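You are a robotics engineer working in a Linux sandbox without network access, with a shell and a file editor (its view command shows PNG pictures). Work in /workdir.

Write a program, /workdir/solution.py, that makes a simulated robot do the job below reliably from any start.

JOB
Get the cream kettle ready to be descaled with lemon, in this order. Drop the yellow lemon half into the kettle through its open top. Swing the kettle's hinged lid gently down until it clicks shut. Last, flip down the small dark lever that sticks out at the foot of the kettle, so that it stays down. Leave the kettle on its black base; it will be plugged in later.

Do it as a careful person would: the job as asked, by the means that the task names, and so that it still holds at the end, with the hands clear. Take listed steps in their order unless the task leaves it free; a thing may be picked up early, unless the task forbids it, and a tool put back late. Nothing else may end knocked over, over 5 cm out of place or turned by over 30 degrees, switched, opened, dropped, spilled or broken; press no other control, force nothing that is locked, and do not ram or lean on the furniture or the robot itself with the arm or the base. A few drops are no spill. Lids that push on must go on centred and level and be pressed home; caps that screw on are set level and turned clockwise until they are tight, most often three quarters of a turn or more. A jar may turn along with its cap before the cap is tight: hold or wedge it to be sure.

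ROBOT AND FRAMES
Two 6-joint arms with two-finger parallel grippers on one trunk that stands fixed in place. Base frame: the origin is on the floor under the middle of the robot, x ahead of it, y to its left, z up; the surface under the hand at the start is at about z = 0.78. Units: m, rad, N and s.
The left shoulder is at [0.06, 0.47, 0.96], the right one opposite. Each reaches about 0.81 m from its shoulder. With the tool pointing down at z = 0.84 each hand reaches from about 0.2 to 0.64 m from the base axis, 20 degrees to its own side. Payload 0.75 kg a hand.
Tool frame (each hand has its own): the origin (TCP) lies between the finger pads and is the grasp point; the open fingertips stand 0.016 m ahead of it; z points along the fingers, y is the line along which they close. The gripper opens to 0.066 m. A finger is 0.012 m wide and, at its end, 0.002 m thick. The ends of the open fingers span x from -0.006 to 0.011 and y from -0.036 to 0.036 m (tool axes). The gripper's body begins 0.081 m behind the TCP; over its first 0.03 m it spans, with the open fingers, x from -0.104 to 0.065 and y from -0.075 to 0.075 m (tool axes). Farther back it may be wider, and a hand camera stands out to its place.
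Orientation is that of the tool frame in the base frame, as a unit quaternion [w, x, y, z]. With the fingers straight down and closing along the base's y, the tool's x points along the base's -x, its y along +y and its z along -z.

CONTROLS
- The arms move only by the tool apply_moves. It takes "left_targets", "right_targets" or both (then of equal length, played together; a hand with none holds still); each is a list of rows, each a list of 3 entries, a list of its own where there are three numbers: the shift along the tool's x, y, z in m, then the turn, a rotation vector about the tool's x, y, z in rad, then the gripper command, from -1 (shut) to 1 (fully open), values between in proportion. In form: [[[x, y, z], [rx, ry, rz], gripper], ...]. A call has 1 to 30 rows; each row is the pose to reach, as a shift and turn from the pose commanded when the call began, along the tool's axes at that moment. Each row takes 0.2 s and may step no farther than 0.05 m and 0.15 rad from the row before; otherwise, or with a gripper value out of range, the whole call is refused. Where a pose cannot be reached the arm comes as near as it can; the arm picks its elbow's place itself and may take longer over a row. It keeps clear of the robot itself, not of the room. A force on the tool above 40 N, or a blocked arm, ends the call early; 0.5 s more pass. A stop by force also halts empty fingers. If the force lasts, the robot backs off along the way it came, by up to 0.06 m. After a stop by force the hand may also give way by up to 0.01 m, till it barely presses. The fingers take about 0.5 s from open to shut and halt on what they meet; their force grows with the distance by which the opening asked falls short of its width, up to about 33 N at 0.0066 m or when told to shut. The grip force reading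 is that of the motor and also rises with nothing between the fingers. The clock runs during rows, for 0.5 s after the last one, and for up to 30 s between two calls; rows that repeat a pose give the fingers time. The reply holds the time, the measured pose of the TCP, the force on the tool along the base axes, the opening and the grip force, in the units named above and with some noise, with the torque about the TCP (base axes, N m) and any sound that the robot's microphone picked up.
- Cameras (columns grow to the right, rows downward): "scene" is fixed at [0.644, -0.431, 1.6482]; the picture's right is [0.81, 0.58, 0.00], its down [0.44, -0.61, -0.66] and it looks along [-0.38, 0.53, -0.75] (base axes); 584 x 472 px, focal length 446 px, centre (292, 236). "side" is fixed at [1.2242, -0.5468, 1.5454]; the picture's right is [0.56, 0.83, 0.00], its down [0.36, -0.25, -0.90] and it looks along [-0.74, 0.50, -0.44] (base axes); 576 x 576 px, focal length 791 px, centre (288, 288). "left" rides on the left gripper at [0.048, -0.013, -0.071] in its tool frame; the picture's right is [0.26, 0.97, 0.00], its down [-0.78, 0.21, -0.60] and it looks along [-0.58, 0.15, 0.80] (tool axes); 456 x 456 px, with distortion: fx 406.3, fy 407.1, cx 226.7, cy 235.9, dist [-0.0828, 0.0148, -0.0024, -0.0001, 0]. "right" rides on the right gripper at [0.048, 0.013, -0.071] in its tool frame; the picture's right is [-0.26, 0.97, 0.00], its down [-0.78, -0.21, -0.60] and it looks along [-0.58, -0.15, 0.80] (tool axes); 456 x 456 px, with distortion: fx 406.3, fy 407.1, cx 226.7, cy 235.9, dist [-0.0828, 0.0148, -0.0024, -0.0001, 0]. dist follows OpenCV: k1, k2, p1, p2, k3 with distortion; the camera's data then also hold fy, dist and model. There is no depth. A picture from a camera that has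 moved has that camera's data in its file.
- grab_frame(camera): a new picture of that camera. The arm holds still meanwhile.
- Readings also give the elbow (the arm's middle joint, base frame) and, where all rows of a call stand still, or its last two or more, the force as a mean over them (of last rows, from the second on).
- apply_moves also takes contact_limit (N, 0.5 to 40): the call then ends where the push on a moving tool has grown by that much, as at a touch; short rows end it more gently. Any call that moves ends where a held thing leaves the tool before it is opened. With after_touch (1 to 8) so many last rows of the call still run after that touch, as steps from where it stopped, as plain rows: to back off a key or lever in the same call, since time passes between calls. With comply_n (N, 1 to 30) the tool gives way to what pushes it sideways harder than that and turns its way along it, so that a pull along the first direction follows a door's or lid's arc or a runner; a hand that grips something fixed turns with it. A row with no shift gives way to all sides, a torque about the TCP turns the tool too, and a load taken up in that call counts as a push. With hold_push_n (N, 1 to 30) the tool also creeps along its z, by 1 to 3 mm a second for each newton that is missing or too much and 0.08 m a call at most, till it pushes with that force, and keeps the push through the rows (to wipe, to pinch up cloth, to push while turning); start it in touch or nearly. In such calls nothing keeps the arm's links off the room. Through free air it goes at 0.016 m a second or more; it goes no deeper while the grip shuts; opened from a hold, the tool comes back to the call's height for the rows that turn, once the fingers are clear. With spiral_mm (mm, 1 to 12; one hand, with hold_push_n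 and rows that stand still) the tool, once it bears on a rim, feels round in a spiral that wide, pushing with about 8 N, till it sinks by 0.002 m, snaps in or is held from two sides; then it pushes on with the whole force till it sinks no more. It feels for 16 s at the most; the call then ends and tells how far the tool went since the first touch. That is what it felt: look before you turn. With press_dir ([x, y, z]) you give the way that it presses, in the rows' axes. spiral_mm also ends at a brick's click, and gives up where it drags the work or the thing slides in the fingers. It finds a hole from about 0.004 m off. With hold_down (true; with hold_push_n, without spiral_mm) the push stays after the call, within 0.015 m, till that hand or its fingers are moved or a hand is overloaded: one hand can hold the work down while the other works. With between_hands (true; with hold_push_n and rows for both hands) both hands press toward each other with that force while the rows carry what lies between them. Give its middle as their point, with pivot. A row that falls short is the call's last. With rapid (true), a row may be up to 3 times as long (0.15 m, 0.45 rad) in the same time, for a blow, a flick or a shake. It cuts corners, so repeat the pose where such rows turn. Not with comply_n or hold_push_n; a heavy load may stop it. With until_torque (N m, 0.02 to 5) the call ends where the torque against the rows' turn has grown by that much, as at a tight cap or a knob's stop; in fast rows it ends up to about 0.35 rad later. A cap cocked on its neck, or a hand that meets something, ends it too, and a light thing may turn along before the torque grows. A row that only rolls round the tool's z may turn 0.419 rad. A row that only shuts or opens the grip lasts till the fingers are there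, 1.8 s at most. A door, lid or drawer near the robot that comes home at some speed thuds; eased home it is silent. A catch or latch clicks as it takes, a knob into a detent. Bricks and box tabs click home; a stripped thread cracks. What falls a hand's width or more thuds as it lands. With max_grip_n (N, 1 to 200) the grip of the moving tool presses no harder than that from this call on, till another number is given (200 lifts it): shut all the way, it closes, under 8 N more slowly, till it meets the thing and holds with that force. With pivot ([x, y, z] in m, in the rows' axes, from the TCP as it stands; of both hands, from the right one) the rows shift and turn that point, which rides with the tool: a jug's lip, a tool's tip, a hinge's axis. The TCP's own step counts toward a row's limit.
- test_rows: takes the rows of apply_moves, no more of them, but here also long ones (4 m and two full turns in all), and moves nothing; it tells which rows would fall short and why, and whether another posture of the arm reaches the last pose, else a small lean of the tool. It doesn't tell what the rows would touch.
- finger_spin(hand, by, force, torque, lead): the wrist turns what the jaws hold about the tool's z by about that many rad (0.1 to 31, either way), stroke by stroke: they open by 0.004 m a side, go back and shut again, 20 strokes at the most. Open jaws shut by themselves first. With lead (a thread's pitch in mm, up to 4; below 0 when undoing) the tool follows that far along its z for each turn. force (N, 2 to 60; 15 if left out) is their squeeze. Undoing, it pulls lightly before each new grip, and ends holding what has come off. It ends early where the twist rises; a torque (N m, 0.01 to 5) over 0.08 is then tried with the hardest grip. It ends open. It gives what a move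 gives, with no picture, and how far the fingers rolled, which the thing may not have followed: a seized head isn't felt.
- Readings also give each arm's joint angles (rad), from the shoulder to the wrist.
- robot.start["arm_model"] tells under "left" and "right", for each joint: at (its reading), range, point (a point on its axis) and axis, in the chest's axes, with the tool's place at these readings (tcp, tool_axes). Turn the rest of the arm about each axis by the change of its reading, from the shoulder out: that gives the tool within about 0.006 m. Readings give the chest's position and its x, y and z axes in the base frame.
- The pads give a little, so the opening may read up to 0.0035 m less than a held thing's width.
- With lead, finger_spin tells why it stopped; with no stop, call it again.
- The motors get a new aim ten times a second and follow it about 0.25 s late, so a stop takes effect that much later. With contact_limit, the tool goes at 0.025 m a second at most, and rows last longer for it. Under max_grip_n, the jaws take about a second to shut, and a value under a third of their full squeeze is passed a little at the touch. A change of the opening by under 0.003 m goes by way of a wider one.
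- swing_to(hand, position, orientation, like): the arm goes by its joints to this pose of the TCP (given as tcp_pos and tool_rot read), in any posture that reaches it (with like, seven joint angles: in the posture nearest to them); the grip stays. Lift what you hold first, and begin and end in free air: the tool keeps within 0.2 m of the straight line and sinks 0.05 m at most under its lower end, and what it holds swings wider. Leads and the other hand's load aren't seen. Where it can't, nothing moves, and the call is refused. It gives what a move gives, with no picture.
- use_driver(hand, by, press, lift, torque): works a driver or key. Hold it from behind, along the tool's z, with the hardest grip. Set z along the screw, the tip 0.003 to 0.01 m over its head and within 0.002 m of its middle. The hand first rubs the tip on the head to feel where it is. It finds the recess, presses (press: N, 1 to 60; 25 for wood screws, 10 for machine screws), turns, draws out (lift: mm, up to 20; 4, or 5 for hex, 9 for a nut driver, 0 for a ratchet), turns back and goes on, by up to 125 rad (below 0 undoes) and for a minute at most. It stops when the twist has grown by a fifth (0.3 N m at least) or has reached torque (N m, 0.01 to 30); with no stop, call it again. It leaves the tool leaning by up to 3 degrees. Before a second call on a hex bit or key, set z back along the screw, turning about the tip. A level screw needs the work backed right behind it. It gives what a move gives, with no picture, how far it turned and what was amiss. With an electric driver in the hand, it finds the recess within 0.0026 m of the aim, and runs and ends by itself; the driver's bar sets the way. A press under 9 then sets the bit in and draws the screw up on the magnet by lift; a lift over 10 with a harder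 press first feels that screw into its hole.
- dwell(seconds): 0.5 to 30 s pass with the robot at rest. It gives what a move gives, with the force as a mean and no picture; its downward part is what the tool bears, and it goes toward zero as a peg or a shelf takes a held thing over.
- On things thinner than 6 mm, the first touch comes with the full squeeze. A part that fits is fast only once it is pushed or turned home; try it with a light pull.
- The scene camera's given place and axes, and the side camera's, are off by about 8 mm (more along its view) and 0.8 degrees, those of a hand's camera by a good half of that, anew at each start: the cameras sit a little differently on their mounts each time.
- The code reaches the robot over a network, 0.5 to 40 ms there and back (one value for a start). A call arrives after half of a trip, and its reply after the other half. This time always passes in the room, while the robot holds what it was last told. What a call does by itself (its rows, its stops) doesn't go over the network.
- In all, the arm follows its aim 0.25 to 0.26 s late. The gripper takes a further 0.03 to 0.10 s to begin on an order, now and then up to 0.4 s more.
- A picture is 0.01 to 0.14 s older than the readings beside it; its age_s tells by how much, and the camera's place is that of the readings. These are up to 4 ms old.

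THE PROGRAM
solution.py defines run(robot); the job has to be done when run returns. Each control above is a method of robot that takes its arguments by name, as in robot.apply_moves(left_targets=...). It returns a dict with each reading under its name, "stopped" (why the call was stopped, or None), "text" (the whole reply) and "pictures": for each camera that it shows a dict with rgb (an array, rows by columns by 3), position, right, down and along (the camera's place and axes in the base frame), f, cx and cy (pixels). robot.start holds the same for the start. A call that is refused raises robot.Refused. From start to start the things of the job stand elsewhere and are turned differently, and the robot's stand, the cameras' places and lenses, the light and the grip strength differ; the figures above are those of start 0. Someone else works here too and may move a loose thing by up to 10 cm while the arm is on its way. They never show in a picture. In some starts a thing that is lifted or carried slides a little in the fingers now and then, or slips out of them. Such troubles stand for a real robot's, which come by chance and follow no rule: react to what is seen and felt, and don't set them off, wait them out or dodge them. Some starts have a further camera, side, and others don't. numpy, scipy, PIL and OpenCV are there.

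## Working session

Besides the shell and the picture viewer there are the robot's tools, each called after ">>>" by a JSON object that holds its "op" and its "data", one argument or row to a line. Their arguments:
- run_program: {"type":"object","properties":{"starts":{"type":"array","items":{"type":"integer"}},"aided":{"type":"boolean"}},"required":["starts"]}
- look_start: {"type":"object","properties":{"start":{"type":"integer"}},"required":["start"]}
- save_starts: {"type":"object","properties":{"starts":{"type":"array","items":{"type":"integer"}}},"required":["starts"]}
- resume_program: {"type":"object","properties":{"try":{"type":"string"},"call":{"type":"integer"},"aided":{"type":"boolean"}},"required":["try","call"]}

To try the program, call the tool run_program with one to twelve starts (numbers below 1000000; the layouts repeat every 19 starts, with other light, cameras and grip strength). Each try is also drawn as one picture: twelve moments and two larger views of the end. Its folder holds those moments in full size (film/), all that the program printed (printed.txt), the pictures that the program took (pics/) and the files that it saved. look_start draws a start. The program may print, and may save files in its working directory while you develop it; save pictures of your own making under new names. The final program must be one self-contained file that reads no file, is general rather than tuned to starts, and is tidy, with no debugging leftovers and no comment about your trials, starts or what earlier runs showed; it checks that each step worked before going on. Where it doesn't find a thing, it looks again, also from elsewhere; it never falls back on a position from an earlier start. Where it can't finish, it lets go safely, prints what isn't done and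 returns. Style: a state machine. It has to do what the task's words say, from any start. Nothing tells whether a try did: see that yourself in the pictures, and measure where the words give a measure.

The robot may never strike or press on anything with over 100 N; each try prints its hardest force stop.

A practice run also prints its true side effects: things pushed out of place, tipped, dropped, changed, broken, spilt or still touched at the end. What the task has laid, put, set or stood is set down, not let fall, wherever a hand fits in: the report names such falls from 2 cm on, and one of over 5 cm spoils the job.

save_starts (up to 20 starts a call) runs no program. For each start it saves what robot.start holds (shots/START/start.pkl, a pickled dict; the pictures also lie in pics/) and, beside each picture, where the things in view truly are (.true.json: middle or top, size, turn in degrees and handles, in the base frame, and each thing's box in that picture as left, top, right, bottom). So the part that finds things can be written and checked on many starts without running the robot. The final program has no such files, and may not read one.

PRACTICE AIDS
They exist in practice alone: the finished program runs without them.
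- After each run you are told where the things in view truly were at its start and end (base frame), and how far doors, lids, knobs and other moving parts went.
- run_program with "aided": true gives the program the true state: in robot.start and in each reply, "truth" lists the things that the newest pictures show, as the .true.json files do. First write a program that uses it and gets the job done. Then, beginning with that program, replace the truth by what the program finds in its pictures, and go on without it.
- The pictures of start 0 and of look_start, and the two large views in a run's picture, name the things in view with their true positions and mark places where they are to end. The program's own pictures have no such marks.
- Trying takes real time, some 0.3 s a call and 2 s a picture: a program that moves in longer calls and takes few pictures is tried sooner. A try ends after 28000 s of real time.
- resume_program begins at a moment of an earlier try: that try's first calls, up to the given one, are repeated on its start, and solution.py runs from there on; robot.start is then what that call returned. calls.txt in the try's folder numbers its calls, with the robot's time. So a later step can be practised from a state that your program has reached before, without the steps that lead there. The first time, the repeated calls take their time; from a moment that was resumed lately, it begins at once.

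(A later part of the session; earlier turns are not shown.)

```bash
cd /workdir; mkdir -p dev viz; cat > dev/summ.py <<'E'
import json,pickle,numpy as np,sys
for s in map(int,sys.argv[1:]):
    t=json.load(open(f'shots/{s}/pics/000_scene.true.json'))['things']
    d=pickle.load(open(f'shots/{s}/start.pkl','rb'))
    print(s, 'L',d['left_tcp_pos'],'R',d['right_tcp_pos'], 'cam',d['pictures']['scene']['position'],d['pictures']['scene']['f'], list(d['pictures']), d['chest position'], d['arm_model']['left']['point'][1])
    for x in t:
        print('    ',{k:v for k,v in x.items() if k not in('box','moves','tilt')})
E
python3 dev/summ.py $(seq 0 18)
cat > dev/mont.py <<'E'
import sys,cv2,numpy as np
def mont(files,out,cols,w=None,labels=None):
    ims=[cv2.imread(f) if isinstance(f,str) else f for f in files]
    if w: ims=[cv2.resize(i,(w,int(i.shape[0]*w/i.shape[1])),interpolation=cv2.INTER_AREA if w<i.shape[1] else cv2.INTER_CUBIC) for i in ims]
    H=max(i.shape[0] for i in ims);W=max(i.shape[1] for i in ims)
    rows=(len(ims)+cols-1)//cols
    M=np.zeros((rows*H,cols*W,3),np.uint8)
    for k,i in enumerate(ims):
        r,c=divmod(k,cols);M[r*H:r*H+i.shape[0],c*W:c*W+i.shape[1]]=i
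        if labels: cv2.putText(M,str(labels[k]),(c*W+4,r*H+18),0,0.6,(0,0,255),2)
    cv2.imwrite(out,M)
if __name__=='__main__':
    mont(sys.argv[4:],sys.argv[1],int(sys.argv[2]),int(sys.argv[3]) or None,labels=list(range(len(sys.argv)-4)))
E
python3 dev/mont.py viz/scene.png 5 390 $(for i in $(seq 0 18); do echo shots/$i/pics/000_scene.png; done)
python3 dev/mont.py viz/side.png 5 390 $(for i in $(seq 0 18); do echo shots/$i/pics/000_side.png; done)
```

```text
0 L [0.3008, 0.4703, 1.1979] R [0.2876, -0.2072, 1.2027] cam [ 0.644  -0.431   1.6482] 446.1 ['scene', 'right', 'left', 'side'] [0.0002, -0.0003, 0.96] [0.06, 0.47, 0.0]
     {'name': 'lemon half', 'centre': [0.487, 0.147, 0.797], 'size': [0.052, 0.049, 0.033], 'yaw': 91.0, 'foot_top_z': [0.78, 0.813]}
     {'name': 'kettle', 'centre': [0.47, -0.132, 0.894], 'size': [0.219, 0.156, 0.196], 'yaw': -90.0, 'foot_top_z': [0.796, 0.992], 'handles': [[0.47, -0.225, 0.909]]}
     {'name': 'kettle lid', 'centre': [0.471, -0.153, 1.052], 'handles': [[0.47, -0.174, 1.072]], 'axis': [1.0, 0.0, 0.0], 'pivot': [0.47, -0.162, 0.995], 'now': 81.8, 'shut_open': [0.0, 82.0]}
     {'name': 'kettle switch', 'centre': [0.373, -0.156, 0.818], 'handles': [[0.369, -0.158, 0.822]], 'axis': [0.5, -0.87, 0.0], 'pivot': [0.407, -0.136, 0.818], 'now': 0.0, 'shut_open': [0.0, 14.0]}
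1 L [0.3002, 0.4701, 1.1755] R [0.2647, -0.1187, 1.1795] cam [0.6372 0.6954 1.6116] 548.5 ['scene', 'right', 'left', 'side'] [-0.0001, 0.0001, 0.9599] [0.06, 0.47, 0.0]
     {'name': 'lemon half', 'centre': [0.459, 0.249, 0.797], 'size': [0.052, 0.049, 0.033], 'yaw': -152.0, 'foot_top_z': [0.78, 0.813]}
     {'name': 'kettle', 'centre': [0.47, -0.081, 0.894], 'size': [0.219, 0.156, 0.196], 'yaw': -90.0, 'foot_top_z': [0.796, 0.992], 'handles': [[0.47, -0.175, 0.909]]}
     {'name': 'kettle lid', 'centre': [0.471, -0.103, 1.052], 'handles': [[0.47, -0.124, 1.072]], 'axis': [1.0, 0.0, 0.0], 'pivot': [0.47, -0.112, 0.995], 'now': 81.8, 'shut_open': [0.0, 82.0]}
     {'name': 'kettle switch', 'centre': [0.373, -0.106, 0.818], 'handles': [[0.369, -0.108, 0.822]], 'axis': [0.5, -0.87, 0.0], 'pivot': [0.407, -0.086, 0.818], 'now': 0.0, 'shut_open': [0.0, 14.0]}
     {'name': 'kettle base', 'centre': [0.47, -0.05, 0.791], 'size': [0.179, 0.179, 0.023], 'yaw': -90.0, 'foot_top_z': [0.78, 0.803]}
2 L [0.2709, 0.1053, 1.1799] R [0.2558, -0.1371, 1.1796] cam [0.565  0.4644 1.5963] 558.3 ['scene', 'right', 'left', 'side'] [0.0001, 0.0, 0.9602] [0.06, 0.47, 0.0]
     {'name': 'lemon half', 'centre': [0.466, 0.121, 0.797], 'size': [0.052, 0.049, 0.033], 'yaw': 78.0, 'foot_top_z': [0.78, 0.813]}
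     {'name': 'kettle', 'centre': [0.52, -0.081, 0.894], 'size': [0.219, 0.156, 0.196], 'yaw': -90.0, 'foot_top_z': [0.796, 0.992], 'handles': [[0.52, -0.175, 0.909]]}
     {'name': 'kettle lid', 'centre': [0.521, -0.103, 1.052], 'handles': [[0.52, -0.124, 1.072]], 'axis': [1.0, 0.0, 0.0], 'pivot': [0.52, -0.112, 0.995], 'now': 81.8, 'shut_open': [0.0, 82.0]}
     {'name': 'kettle switch', 'centre': [0.423, -0.106, 0.818], 'handles': [[0.419, -0.108, 0.822]], 'axis': [0.5, -0.87, 0.0], 'pivot': [0.457, -0.086, 0.818], 'now': 0.0, 'shut_open': [0.0, 14.0]}
3 L [0.3006, 0.4703, 1.1782] R [0.2895, -0.2046, 1.1799] cam [0.6869 0.5615 1.6799] 587.8 ['scene', 'right', 'left', 'side'] [0.0001, 0.0001, 0.9599] [0.06, 0.47, 0.0]
     {'name': 'lemon half', 'centre': [0.416, 0.099, 0.797], 'size': [0.052, 0.049, 0.033], 'yaw': 156.0, 'foot_top_z': [0.78, 0.813]}
     {'name': 'kettle', 'centre': [0.47, -0.082, 0.894], 'size': [0.219, 0.156, 0.196], 'yaw': -90.0, 'foot_top_z': [0.796, 0.992], 'handles': [[0.47, -0.175, 0.909]]}
     {'name': 'kettle lid', 'centre': [0.471, -0.103, 1.052], 'handles': [[0.47, -0.124, 1.072]], 'axis': [1.0, 0.0, 0.0], 'pivot': [0.47, -0.112, 0.995], 'now': 81.8, 'shut_open': [0.0, 82.0]}
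     {'name': 'kettle switch', 'centre': [0.373, -0.106, 0.818], 'handles': [[0.369, -0.108, 0.822]], 'axis': [0.5, -0.87, 0.0], 'pivot': [0.407, -0.086, 0.818], 'now': 0.0, 'shut_open': [0.0, 14.0]}
     {'name': 'kettle base cord', 'centre': [0.451, -0.251, 0.789], 'corners': [[0.536, -0.112, 0.788], [0.536, -0.112, 0.788], [0.381, -0.362, 0.8], [0.407, -0.38, 0.81]], 'top_z': 0.81}
     {'name': 'kettle base plug', 'centre': [0.438, -0.38, 0.801], 'size': [0.036, 0.04, 0.043], 'yaw': -90.0, 'foot_top_z': [0.778, 0.825]}
     {'name': 'ribbed glass', 'centre': [0.5, 0.82, 1.388], 'size': [0.068, 0.068, 0.115], 'yaw': -90.0, 'foot_top_z': [1.33, 1.445]}
4 L [0.2719, 0.103, 1.1791] R [0.266, -0.116, 1.1795] cam [ 0.9698 -0.4252  1.9133] 648.4 ['scene', 'right', 'left', 'side'] [-0.0001, -0.0, 0.96] [0.06, 0.47, 0.0]
     {'name': 'lemon half', 'centre': [0.501, 0.202, 0.797], 'size': [0.052, 0.049, 0.033], 'yaw': -87.0, 'foot_top_z': [0.78, 0.813]}
     {'name': 'kettle', 'centre': [0.52, -0.082, 0.894], 'size': [0.219, 0.156, 0.196], 'yaw': -90.0, 'foot_top_z': [0.796, 0.992], 'handles': [[0.52, -0.175, 0.909]]}
     {'name': 'kettle lid', 'centre': [0.521, -0.103, 1.052], 'handles': [[0.52, -0.124, 1.072]], 'axis': [1.0, 0.0, 0.0], 'pivot': [0.52, -0.112, 0.995], 'now': 81.8, 'shut_open': [0.0, 82.0]}
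     {'name': 'kettle switch', 'centre': [0.423, -0.106, 0.818], 'handles': [[0.419, -0.108, 0.822]], 'axis': [0.5, -0.87, 0.0], 'pivot': [0.457, -0.086, 0.818], 'now': 0.0, 'shut_open': [0.0, 14.0]}
5 L [0.301, 0.4702, 1.1754] R [0.2576, -0.134, 1.1796] cam [ 0.953  -0.4857  1.8475] 648.4 ['scene', 'right', 'left', 'side'] [-0.0001, -0.0, 0.9597] [0.06, 0.47, 0.0]
     {'name': 'lemon half', 'centre': [0.494, 0.145, 0.797], 'size': [0.052, 0.049, 0.033], 'yaw': -164.0, 'foot_top_z': [0.78, 0.813]}
     {'name': 'kettle', 'centre': [0.52, -0.032, 0.894], 'size': [0.219, 0.156, 0.196], 'yaw': -90.0, 'foot_top_z': [0.796, 0.992], 'handles': [[0.52, -0.125, 0.909]]}
     {'name': 'kettle lid', 'centre': [0.521, -0.053, 1.052], 'handles': [[0.52, -0.074, 1.072]], 'axis': [1.0, 0.0, 0.0], 'pivot': [0.52, -0.062, 0.995], 'now': 81.8, 'shut_open': [0.0, 82.0]}
     {'name': 'kettle switch', 'centre': [0.423, -0.056, 0.818], 'handles': [[0.419, -0.058, 0.822]], 'axis': [0.5, -0.87, 0.0], 'pivot': [0.457, -0.036, 0.818], 'now': 0.0, 'shut_open': [0.0, 14.0]}
6 L [0.3004, 0.4705, 1.1755] R [0.2674, -0.1134, 1.1794] cam [0.5665 0.6228 1.6857] 577.3 ['scene', 'right', 'left', 'side'] [-0.0001, 0.0002, 0.96] [0.06, 0.47, 0.0]
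     {'name': 'lemon half', 'centre': [0.397, 0.236, 0.797], 'size': [0.052, 0.049, 0.033], 'yaw': -108.0, 'foot_top_z': [0.78, 0.813]}
     {'name': 'kettle', 'centre': [0.42, -0.081, 0.894], 'size': [0.219, 0.156, 0.196], 'yaw': -90.0, 'foot_top_z': [0.796, 0.992], 'handles': [[0.42, -0.175, 0.909]]}
     {'name': 'kettle lid', 'centre': [0.421, -0.103, 1.052], 'handles': [[0.42, -0.124, 1.072]], 'axis': [1.0, 0.0, 0.0], 'pivot': [0.42, -0.112, 0.995], 'now': 81.8, 'shut_open': [0.0, 82.0]}
     {'name': 'kettle switch', 'centre': [0.323, -0.106, 0.818], 'handles': [[0.319, -0.108, 0.822]], 'axis': [0.5, -0.87, 0.0], 'pivot': [0.357, -0.086, 0.818], 'now': 0.0, 'shut_open': [0.0, 14.0]}
     {'name': 'kettle base', 'centre': [0.42, -0.05, 0.791], 'size': [0.179, 0.179, 0.023], 'yaw': -90.0, 'foot_top_z': [0.78, 0.803]}
     {'name': 'ribbed glass', 'centre': [0.45, 0.82, 1.388], 'size': [0.068, 0.068, 0.115], 'yaw': -90.0, 'foot_top_z': [1.33, 1.445]}
     {'name': 'kettle base cord', 'centre': [0.401, -0.251, 0.789], 'corners': [[0.486, -0.112, 0.788], [0.486, -0.112, 0.788], [0.331, -0.362, 0.8], [0.357, -0.38, 0.81]], 'top_z': 0.81}
7 L [0.2717, 0.103, 1.1799] R [0.2978, -0.1915, 1.1802] cam [ 0.9782 -0.2564  1.4867] 575.2 ['scene', 'right', 'left', 'side'] [0.0001, -0.0, 0.9601] [0.06, 0.47, 0.0]
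     {'name': 'lemon half', 'centre': [0.526, 0.193, 0.797], 'size': [0.052, 0.049, 0.033], 'yaw': -11.0, 'foot_top_z': [0.78, 0.813]}
     {'name': 'kettle', 'centre': [0.52, -0.081, 0.894], 'size': [0.219, 0.156, 0.196], 'yaw': -90.0, 'foot_top_z': [0.796, 0.992], 'handles': [[0.52, -0.175, 0.909]]}
     {'name': 'kettle lid', 'centre': [0.521, -0.103, 1.052], 'handles': [[0.52, -0.124, 1.072]], 'axis': [1.0, 0.0, 0.0], 'pivot': [0.52, -0.112, 0.995], 'now': 81.8, 'shut_open': [0.0, 82.0]}
     {'name': 'kettle switch', 'centre': [0.423, -0.106, 0.818], 'handles': [[0.419, -0.108, 0.822]], 'axis': [0.5, -0.87, 0.0], 'pivot': [0.457, -0.086, 0.818], 'now': 0.0, 'shut_open': [0.0, 14.0]}
     {'name': 'kettle base cord', 'centre': [0.501, -0.251, 0.789], 'corners': [[0.586, -0.112, 0.788], [0.586, -0.112, 0.788], [0.431, -0.362, 0.8], [0.457, -0.38, 0.81]], 'top_z': 0.81}
8 L [0.3003, 0.4703, 1.1752] R [0.295, -0.1963, 1.1799] cam [ 1.2784 -0.8795  1.9568] 648.4 ['scene', 'right', 'left', 'side'] [0.0002, -0.0, 0.9601] [0.06, 0.47, 0.0]
     {'name': 'lemon half', 'centre': [0.437, 0.156, 0.797], 'size': [0.052, 0.049, 0.033], 'yaw': 130.0, 'foot_top_z': [0.78, 0.813]}
     {'name': 'kettle', 'centre': [0.52, -0.131, 0.894], 'size': [0.219, 0.156, 0.196], 'yaw': -90.0, 'foot_top_z': [0.796, 0.992], 'handles': [[0.52, -0.225, 0.909]]}
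     {'name': 'kettle lid', 'centre': [0.521, -0.153, 1.052], 'handles': [[0.52, -0.174, 1.072]], 'axis': [1.0, 0.0, 0.0], 'pivot': [0.52, -0.162, 0.995], 'now': 81.8, 'shut_open': [0.0, 82.0]}
     {'name': 'kettle switch', 'centre': [0.423, -0.156, 0.818], 'handles': [[0.419, -0.158, 0.822]], 'axis': [0.5, -0.87, 0.0], 'pivot': [0.457, -0.136, 0.818], 'now': 0.0, 'shut_open': [0.0, 14.0]}
     {'name': 'ribbed glass', 'centre': [0.45, 0.77, 1.388], 'size': [0.068, 0.068, 0.115], 'yaw': -90.0, 'foot_top_z': [1.33, 1.445]}
     {'name': 'ribbed glass', 'centre': [0.55, 0.77, 1.388], 'size': [0.068, 0.068, 0.115], 'yaw': -90.0, 'foot_top_z': [1.33, 1.445]}
9 L [0.3009, 0.4704, 1.1761] R [0.2905, -0.2025, 1.1799] cam [0.6865 0.6433 1.6175] 630.9 ['scene', 'right', 'left', 'side'] [0.0001, -0.0, 0.9601] [0.06, 0.47, 0.0]
     {'name': 'lemon half', 'centre': [0.451, 0.089, 0.797], 'size': [0.052, 0.049, 0.033], 'yaw': 53.0, 'foot_top_z': [0.78, 0.813]}
     {'name': 'kettle', 'centre': [0.47, -0.081, 0.894], 'size': [0.219, 0.156, 0.196], 'yaw': -90.0, 'foot_top_z': [0.796, 0.992], 'handles': [[0.47, -0.175, 0.909]]}
     {'name': 'kettle lid', 'centre': [0.471, -0.103, 1.052], 'handles': [[0.47, -0.124, 1.072]], 'axis': [1.0, 0.0, 0.0], 'pivot': [0.47, -0.112, 0.995], 'now': 81.8, 'shut_open': [0.0, 82.0]}
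     {'name': 'kettle switch', 'centre': [0.373, -0.106, 0.818], 'handles': [[0.369, -0.108, 0.822]], 'axis': [0.5, -0.87, 0.0], 'pivot': [0.407, -0.086, 0.818], 'now': 0.0, 'shut_open': [0.0, 14.0]}
     {'name': 'kettle base cord', 'centre': [0.451, -0.251, 0.789], 'corners': [[0.536, -0.112, 0.788], [0.536, -0.112, 0.788], [0.381, -0.362, 0.8], [0.407, -0.38, 0.81]], 'top_z': 0.81}
     {'name': 'kettle base plug', 'centre': [0.438, -0.38, 0.801], 'size': [0.036, 0.04, 0.043], 'yaw': -90.0, 'foot_top_z': [0.778, 0.825]}
10 L [0.2589, 0.1314, 1.1795] R [0.2714, -0.1035, 1.1789] cam [ 0.857  -0.488   1.9031] 648.4 ['scene', 'right', 'left', 'side'] [-0.0001, -0.0, 0.9599] [0.06, 0.47, 0.0]
     {'name': 'lemon half', 'centre': [0.469, 0.21, 0.797], 'size': [0.052, 0.049, 0.033], 'yaw': -79.0, 'foot_top_z': [0.78, 0.813]}
     {'name': 'kettle', 'centre': [0.52, -0.031, 0.894], 'size': [0.219, 0.156, 0.196], 'yaw': -90.0, 'foot_top_z': [0.796, 0.992], 'handles': [[0.52, -0.125, 0.909]]}
     {'name': 'kettle lid', 'centre': [0.521, -0.053, 1.052], 'handles': [[0.52, -0.074, 1.072]], 'axis': [1.0, 0.0, 0.0], 'pivot': [0.52, -0.062, 0.995], 'now': 81.8, 'shut_open': [0.0, 82.0]}
     {'name': 'kettle switch', 'centre': [0.423, -0.056, 0.818], 'handles': [[0.419, -0.058, 0.822]], 'axis': [0.5, -0.87, 0.0], 'pivot': [0.457, -0.036, 0.818], 'now': 0.0, 'shut_open': [0.0, 14.0]}
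11 L [0.301, 0.4703, 1.1768] R [0.3057, -0.1806, 1.18] cam [ 0.923  -0.2538  1.5098] 564.7 ['scene', 'right', 'left', 'side'] [0.0, -0.0001, 0.96] [0.06, 0.47, 0.0]
     {'name': 'lemon half', 'centre': [0.407, 0.1, 0.797], 'size': [0.052, 0.049, 0.033], 'yaw': 135.0, 'foot_top_z': [0.78, 0.813]}
     {'name': 'kettle', 'centre': [0.47, -0.081, 0.894], 'size': [0.219, 0.156, 0.196], 'yaw': -90.0, 'foot_top_z': [0.796, 0.992], 'handles': [[0.47, -0.175, 0.909]]}
     {'name': 'kettle lid', 'centre': [0.471, -0.103, 1.052], 'handles': [[0.47, -0.124, 1.072]], 'axis': [1.0, 0.0, 0.0], 'pivot': [0.47, -0.112, 0.995], 'now': 81.8, 'shut_open': [0.0, 82.0]}
     {'name': 'kettle switch', 'centre': [0.373, -0.106, 0.818], 'handles': [[0.369, -0.108, 0.822]], 'axis': [0.5, -0.87, 0.0], 'pivot': [0.407, -0.086, 0.818], 'now': 0.0, 'shut_open': [0.0, 14.0]}
     {'name': 'ribbed glass', 'centre': [0.4, 0.82, 1.388], 'size': [0.068, 0.068, 0.115], 'yaw': -90.0, 'foot_top_z': [1.33, 1.445]}
     {'name': 'kettle base cord', 'centre': [0.451, -0.251, 0.789], 'corners': [[0.536, -0.112, 0.788], [0.536, -0.112, 0.788], [0.381, -0.362, 0.8], [0.407, -0.38, 0.81]], 'top_z': 0.81}
     {'name': 'kettle base plug', 'centre': [0.438, -0.38, 0.801], 'size': [0.036, 0.04, 0.043], 'yaw': -90.0, 'foot_top_z': [0.778, 0.825]}
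     {'name': 'kettle base', 'centre': [0.47, -0.05, 0.791], 'size': [0.179, 0.179, 0.023], 'yaw': -90.0, 'foot_top_z': [0.78, 0.803]}
12 L [0.3007, 0.4703, 1.1756] R [0.2621, -0.1247, 1.1793] cam [ 1.0782 -0.333   1.8117] 648.4 ['scene', 'right', 'left', 'side'] [-0.0, -0.0001, 0.9601] [0.06, 0.47, 0.0]
     {'name': 'lemon half', 'centre': [0.388, 0.199, 0.797], 'size': [0.052, 0.049, 0.033], 'yaw': -44.0, 'foot_top_z': [0.78, 0.813]}
     {'name': 'kettle', 'centre': [0.47, -0.032, 0.894], 'size': [0.219, 0.156, 0.196], 'yaw': -90.0, 'foot_top_z': [0.796, 0.992], 'handles': [[0.47, -0.125, 0.909]]}
     {'name': 'kettle lid', 'centre': [0.471, -0.053, 1.052], 'handles': [[0.47, -0.074, 1.072]], 'axis': [1.0, 0.0, 0.0], 'pivot': [0.47, -0.062, 0.995], 'now': 81.8, 'shut_open': [0.0, 82.0]}
     {'name': 'kettle switch', 'centre': [0.373, -0.056, 0.818], 'handles': [[0.369, -0.058, 0.822]], 'axis': [0.5, -0.87, 0.0], 'pivot': [0.407, -0.036, 0.818], 'now': 0.0, 'shut_open': [0.0, 14.0]}
     {'name': 'kettle base cord', 'centre': [0.451, -0.201, 0.789], 'corners': [[0.536, -0.062, 0.788], [0.536, -0.062, 0.788], [0.381, -0.312, 0.8], [0.407, -0.33, 0.81]], 'top_z': 0.81}
13 L [0.3002, 0.4697, 1.1746] R [0.2677, -0.1121, 1.179] cam [ 0.7587 -0.361   1.5832] 506.0 ['scene', 'right', 'left', 'side'] [0.0001, 0.0, 0.9599] [0.06, 0.47, 0.0]
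     {'name': 'lemon half', 'centre': [0.455, 0.203, 0.797], 'size': [0.052, 0.049, 0.033], 'yaw': 124.0, 'foot_top_z': [0.78, 0.813]}
     {'name': 'kettle', 'centre': [0.47, -0.082, 0.894], 'size': [0.219, 0.156, 0.196], 'yaw': -90.0, 'foot_top_z': [0.796, 0.992], 'handles': [[0.47, -0.175, 0.909]]}
     {'name': 'kettle lid', 'centre': [0.471, -0.103, 1.052], 'handles': [[0.47, -0.124, 1.072]], 'axis': [1.0, 0.0, 0.0], 'pivot': [0.47, -0.112, 0.995], 'now': 81.8, 'shut_open': [0.0, 82.0]}
     {'name': 'kettle switch', 'centre': [0.373, -0.106, 0.818], 'handles': [[0.369, -0.108, 0.822]], 'axis': [0.5, -0.87, 0.0], 'pivot': [0.407, -0.086, 0.818], 'now': 0.0, 'shut_open': [0.0, 14.0]}
     {'name': 'kettle base', 'centre': [0.47, -0.05, 0.791], 'size': [0.179, 0.179, 0.023], 'yaw': -90.0, 'foot_top_z': [0.78, 0.803]}
14 L [0.301, 0.4695, 1.178] R [0.2568, -0.1358, 1.1794] cam [ 0.9462 -0.2251  1.5046] 572.6 ['scene', 'right', 'left', 'side'] [-0.0, 0.0001, 0.9601] [0.06, 0.47, 0.0]
     {'name': 'lemon half', 'centre': [0.397, 0.173, 0.797], 'size': [0.052, 0.049, 0.033], 'yaw': -149.0, 'foot_top_z': [0.78, 0.813]}
     {'name': 'kettle', 'centre': [0.47, -0.082, 0.894], 'size': [0.219, 0.156, 0.196], 'yaw': -90.0, 'foot_top_z': [0.796, 0.992], 'handles': [[0.47, -0.175, 0.909]]}
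     {'name': 'kettle lid', 'centre': [0.471, -0.103, 1.052], 'handles': [[0.47, -0.124, 1.072]], 'axis': [1.0, 0.0, 0.0], 'pivot': [0.47, -0.112, 0.995], 'now': 81.8, 'shut_open': [0.0, 82.0]}
     {'name': 'kettle switch', 'centre': [0.373, -0.106, 0.818], 'handles': [[0.369, -0.108, 0.822]], 'axis': [0.5, -0.87, 0.0], 'pivot': [0.407, -0.086, 0.818], 'now': 0.0, 'shut_open': [0.0, 14.0]}
15 L [0.3004, 0.4703, 1.1762] R [0.277, -0.2204, 1.1805] cam [0.4806 0.6684 1.6861] 543.7 ['scene', 'right', 'left', 'side'] [0.0001, -0.0001, 0.9599] [0.06, 0.47, 0.0]
     {'name': 'lemon half', 'centre': [0.357, 0.13, 0.797], 'size': [0.052, 0.049, 0.033], 'yaw': -33.0, 'foot_top_z': [0.78, 0.813]}
     {'name': 'kettle', 'centre': [0.42, -0.132, 0.894], 'size': [0.219, 0.156, 0.196], 'yaw': -90.0, 'foot_top_z': [0.796, 0.992], 'handles': [[0.42, -0.225, 0.909]]}
     {'name': 'kettle lid', 'centre': [0.421, -0.153, 1.052], 'handles': [[0.42, -0.174, 1.072]], 'axis': [1.0, 0.0, 0.0], 'pivot': [0.42, -0.162, 0.995], 'now': 81.8, 'shut_open': [0.0, 82.0]}
     {'name': 'kettle switch', 'centre': [0.323, -0.156, 0.818], 'handles': [[0.319, -0.158, 0.822]], 'axis': [0.5, -0.87, 0.0], 'pivot': [0.357, -0.136, 0.818], 'now': 0.0, 'shut_open': [0.0, 14.0]}
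     {'name': 'kettle base cord', 'centre': [0.401, -0.301, 0.789], 'corners': [[0.486, -0.162, 0.788], [0.486, -0.162, 0.788], [0.331, -0.412, 0.8], [0.357, -0.43, 0.81]], 'top_z': 0.81}
     {'name': 'kettle base', 'centre': [0.42, -0.1, 0.791], 'size': [0.179, 0.179, 0.023], 'yaw': -90.0, 'foot_top_z': [0.78, 0.803]}
     {'name': 'kettle base plug', 'centre': [0.388, -0.43, 0.801], 'size': [0.036, 0.04, 0.043], 'yaw': -90.0, 'foot_top_z': [0.778, 0.825]}
     {'name': 'honey jar', 'centre': [0.57, 0.77, 1.378], 'size': [0.07, 0.07, 0.096], 'yaw': 0.0, 'foot_top_z': [1.33, 1.426]}
16 L [0.2721, 0.1026, 1.179] R [0.2548, -0.139, 1.1794] cam [ 0.7047 -0.3521  1.6214] 557.7 ['scene', 'right', 'left', 'side'] [-0.0, 0.0001, 0.9599] [0.06, 0.47, 0.0]
     {'name': 'lemon half', 'centre': [0.454, 0.151, 0.797], 'size': [0.052, 0.049, 0.033], 'yaw': -174.0, 'foot_top_z': [0.78, 0.813]}
     {'name': 'kettle', 'centre': [0.42, -0.082, 0.894], 'size': [0.219, 0.156, 0.196], 'yaw': -90.0, 'foot_top_z': [0.796, 0.992], 'handles': [[0.42, -0.175, 0.909]]}
     {'name': 'kettle lid', 'centre': [0.421, -0.103, 1.052], 'handles': [[0.42, -0.124, 1.072]], 'axis': [1.0, 0.0, 0.0], 'pivot': [0.42, -0.112, 0.995], 'now': 81.8, 'shut_open': [0.0, 82.0]}
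     {'name': 'kettle switch', 'centre': [0.323, -0.106, 0.818], 'handles': [[0.319, -0.108, 0.822]], 'axis': [0.5, -0.87, 0.0], 'pivot': [0.357, -0.086, 0.818], 'now': 0.0, 'shut_open': [0.0, 14.0]}
     {'name': 'kettle base cord', 'centre': [0.401, -0.251, 0.789], 'corners': [[0.486, -0.112, 0.788], [0.486, -0.112, 0.788], [0.331, -0.362, 0.8], [0.357, -0.38, 0.81]], 'top_z': 0.81}
     {'name': 'kettle base', 'centre': [0.42, -0.05, 0.791], 'size': [0.179, 0.179, 0.023], 'yaw': -90.0, 'foot_top_z': [0.78, 0.803]}
17 L [0.2705, 0.1055, 1.1789] R [0.3048, -0.182, 1.1797] cam [ 0.7099 -0.3388  1.5927] 539.0 ['scene', 'right', 'left', 'side'] [-0.0001, -0.0, 0.96] [0.06, 0.47, 0.0]
     {'name': 'lemon half', 'centre': [0.355, 0.241, 0.797], 'size': [0.052, 0.049, 0.033], 'yaw': -48.0, 'foot_top_z': [0.78, 0.813]}
     {'name': 'kettle', 'centre': [0.42, -0.081, 0.894], 'size': [0.219, 0.156, 0.196], 'yaw': -90.0, 'foot_top_z': [0.796, 0.992], 'handles': [[0.42, -0.175, 0.909]]}
     {'name': 'kettle lid', 'centre': [0.421, -0.103, 1.052], 'handles': [[0.42, -0.124, 1.072]], 'axis': [1.0, 0.0, 0.0], 'pivot': [0.42, -0.112, 0.995], 'now': 81.8, 'shut_open': [0.0, 82.0]}
     {'name': 'kettle switch', 'centre': [0.323, -0.106, 0.818], 'handles': [[0.319, -0.108, 0.822]], 'axis': [0.5, -0.87, 0.0], 'pivot': [0.357, -0.086, 0.818], 'now': 0.0, 'shut_open': [0.0, 14.0]}
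     {'name': 'kettle base cord', 'centre': [0.401, -0.251, 0.789], 'corners': [[0.486, -0.112, 0.788], [0.486, -0.112, 0.788], [0.331, -0.362, 0.8], [0.357, -0.38, 0.81]], 'top_z': 0.81}
     {'name': 'kettle base', 'centre': [0.42, -0.05, 0.791], 'size': [0.179, 0.179, 0.023], 'yaw': -90.0, 'foot_top_z': [0.78, 0.803]}
     {'name': 'kettle base plug', 'centre': [0.388, -0.38, 0.801], 'size': [0.036, 0.04, 0.043], 'yaw': -90.0, 'foot_top_z': [0.778, 0.825]}
18 L [0.3004, 0.4697, 1.1773] R [0.2842, -0.2118, 1.1802] cam [0.4844 0.6834 1.6404] 566.9 ['scene', 'right', 'left', 'side'] [0.0001, -0.0, 0.96] [0.06, 0.47, 0.0]
     {'name': 'lemon half', 'centre': [0.353, 0.095, 0.797], 'size': [0.052, 0.049, 0.033], 'yaw': -163.0, 'foot_top_z': [0.78, 0.813]}
     {'name': 'kettle', 'centre': [0.42, -0.081, 0.894], 'size': [0.219, 0.156, 0.196], 'yaw': -90.0, 'foot_top_z': [0.796, 0.992], 'handles': [[0.42, -0.175, 0.909]]}
     {'name': 'kettle lid', 'centre': [0.421, -0.103, 1.052], 'handles': [[0.42, -0.124, 1.072]], 'axis': [1.0, 0.0, 0.0], 'pivot': [0.42, -0.112, 0.995], 'now': 81.8, 'shut_open': [0.0, 82.0]}
     {'name': 'kettle switch', 'centre': [0.323, -0.106, 0.818], 'handles': [[0.319, -0.108, 0.822]], 'axis': [0.5, -0.87, 0.0], 'pivot': [0.357, -0.086, 0.818], 'now': 0.0, 'shut_open': [0.0, 14.0]}
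     {'name': 'kettle base cord', 'centre': [0.401, -0.251, 0.789], 'corners': [[0.486, -0.112, 0.788], [0.486, -0.112, 0.788], [0.331, -0.362, 0.8], [0.357, -0.38, 0.81]], 'top_z': 0.81}
     {'name': 'kettle base plug', 'centre': [0.388, -0.38, 0.801], 'size': [0.036, 0.04, 0.043], 'yaw': -90.0, 'foot_top_z': [0.778, 0.825]}
     {'name': 'kettle base', 'centre': [0.42, -0.05, 0.791], 'size': [0.179, 0.179, 0.023], 'yaw': -90.0, 'foot_top_z': [0.78, 0.803]}
```

View /workdir/viz/scene.png

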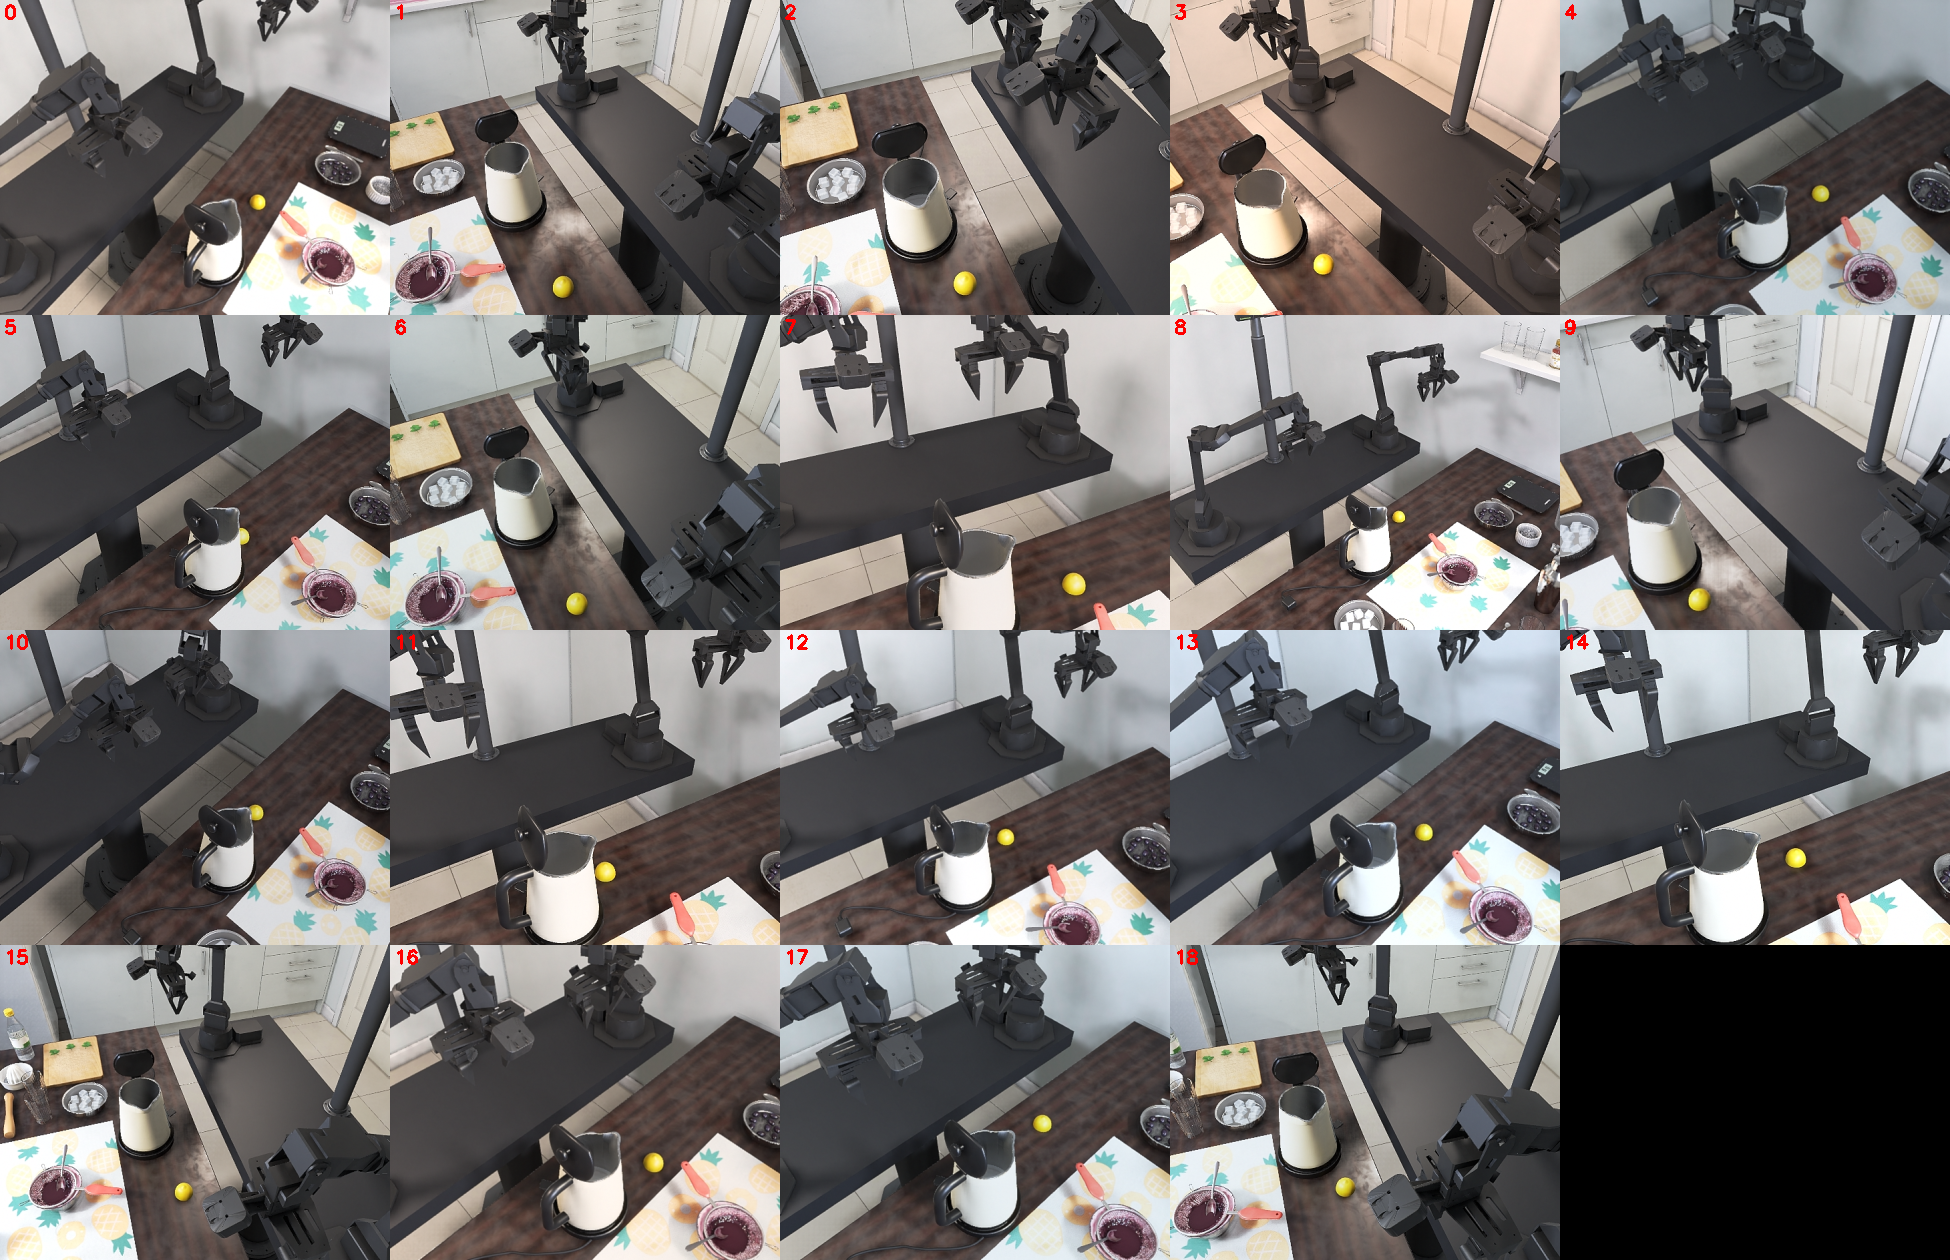

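```bash
cd /workdir; python3 dev/mont.py viz/side.png 5 330 $(for i in $(seq 0 18); do echo shots/$i/pics/000_side.png; done);python3 dev/mont.py viz/right.png 5 330 $(for i in $(seq 0 18); do echo shots/$i/pics/000_right.png; done)
```

```text
(no output)
```

View /workdir/viz/side.png

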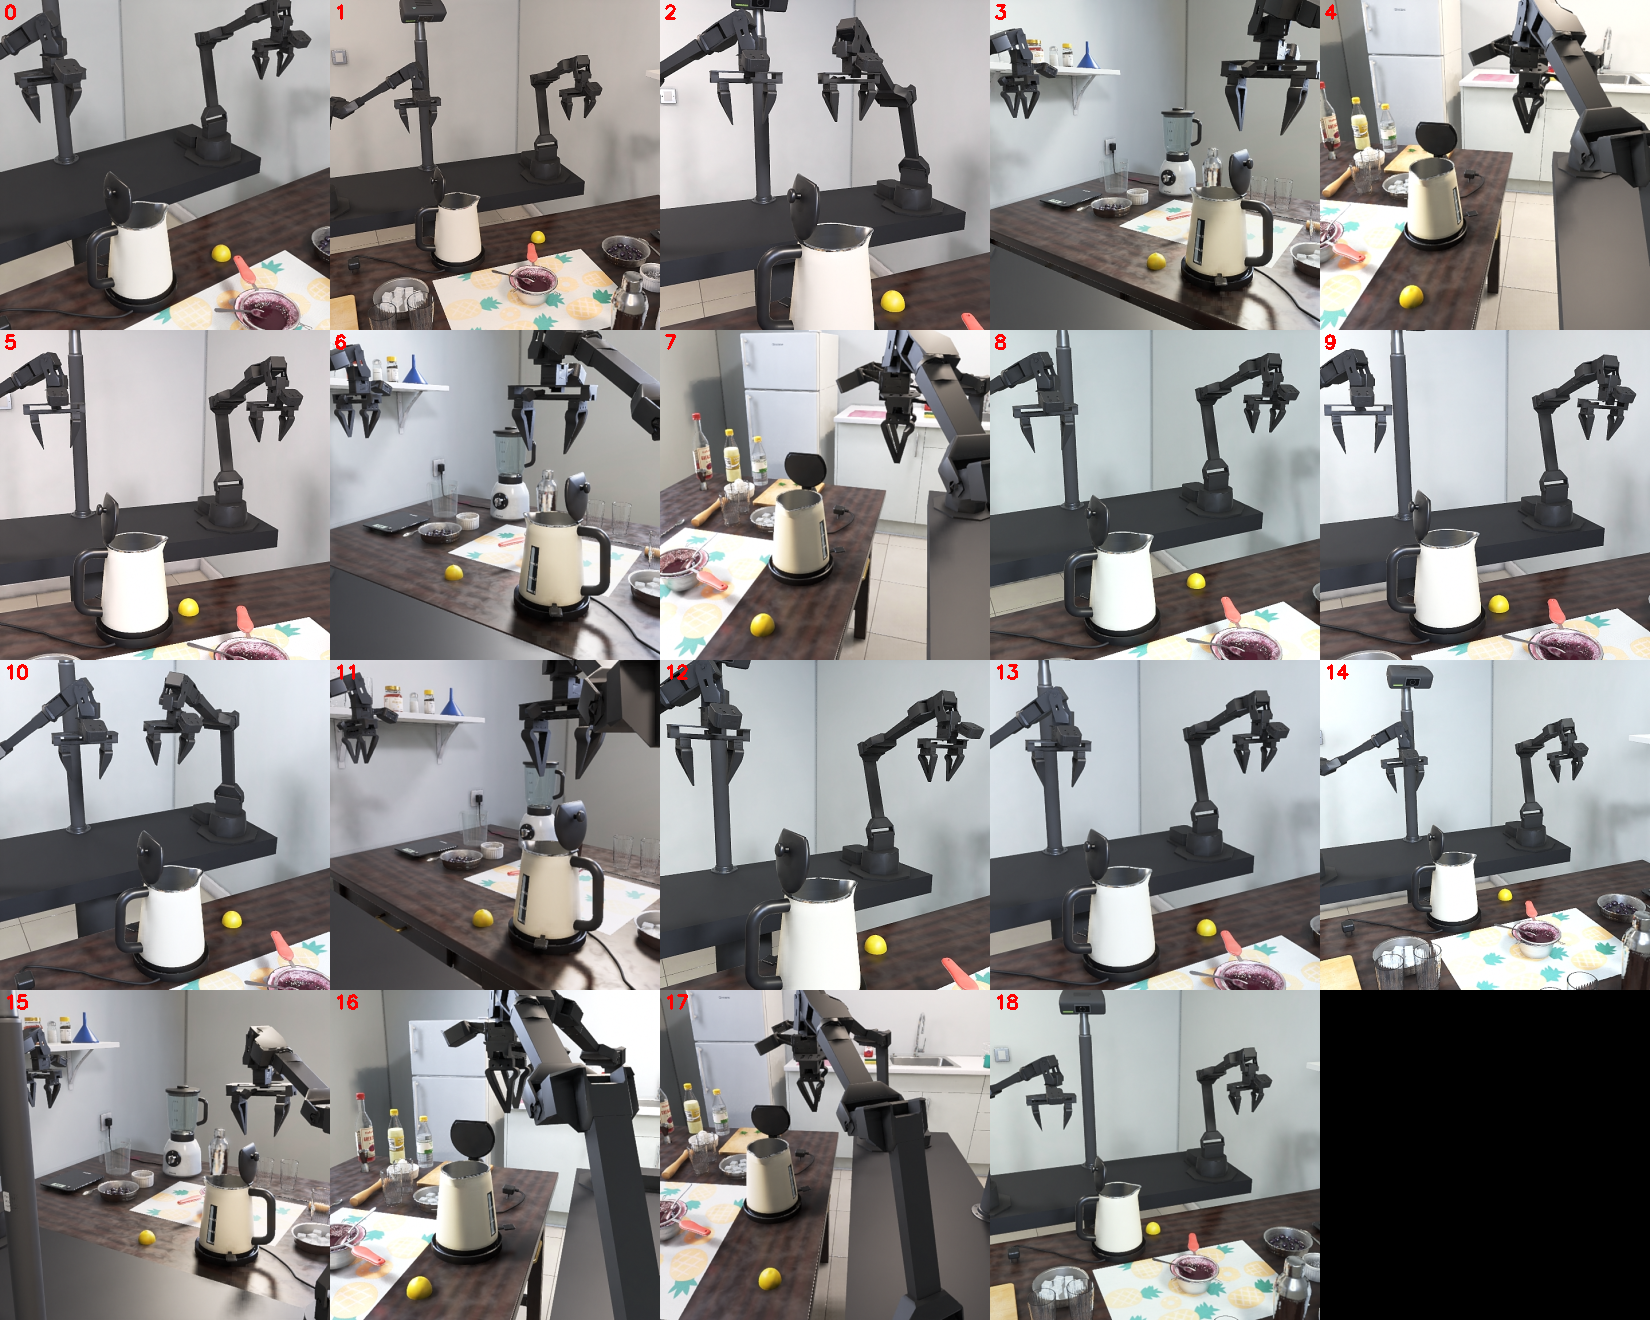

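View /workdir/viz/right.png

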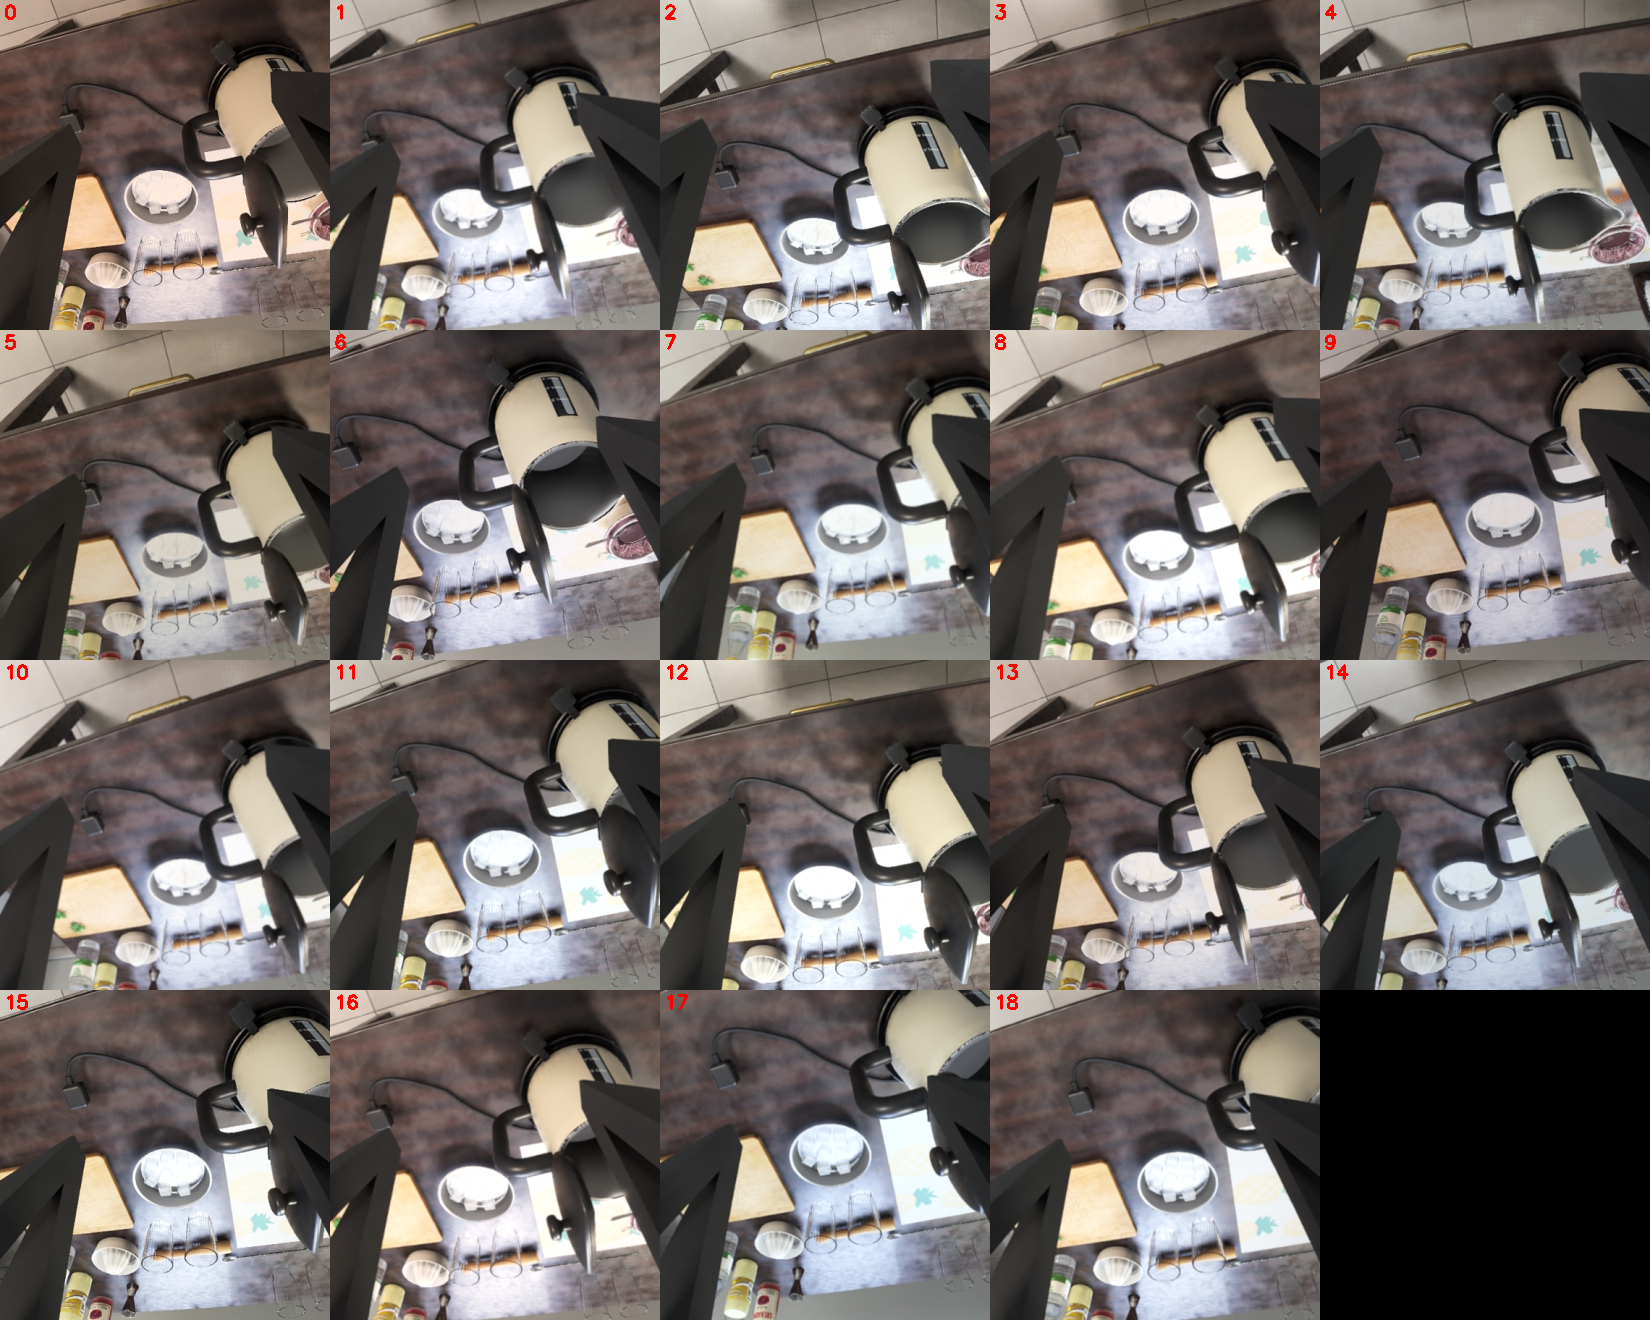

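```bash
cd /workdir; cat > dev/crop.py <<'E'
import sys,cv2,json,numpy as np
sys.path.insert(0,'dev')
from mont import mont
ims=[]
for s,c in [(6,'side'),(9,'side'),(16,'side'),(2,'scene'),(4,'right'),(6,'right')]:
    im=cv2.imread(f'shots/{s}/pics/000_{c}.png');t=json.load(open(f'shots/{s}/pics/000_{c}.true.json'))['things']
    b=np.array([x['box'] for x in t if x['name'] in('kettle','kettle lid','kettle switch') and 'box' in x])
    x0,y0=b[:,:2].min(0);x1,y1=b[:,2:].max(0);h=max(x1-x0,y1-y0)*0.56;cx,cy=(x0+x1)/2,(y0+y1)/2
    k=600/(2*h);M=np.array([[k,0,300-k*cx],[0,k,300-k*cy]])
    o=cv2.warpAffine(im,M,(600,600),flags=cv2.INTER_CUBIC)
    ims.append((255*(o/255.)**0.7).astype(np.uint8))
mont(ims,'viz/crop.png',3)
E
python3 dev/crop.py
```

```text
(no output)
```

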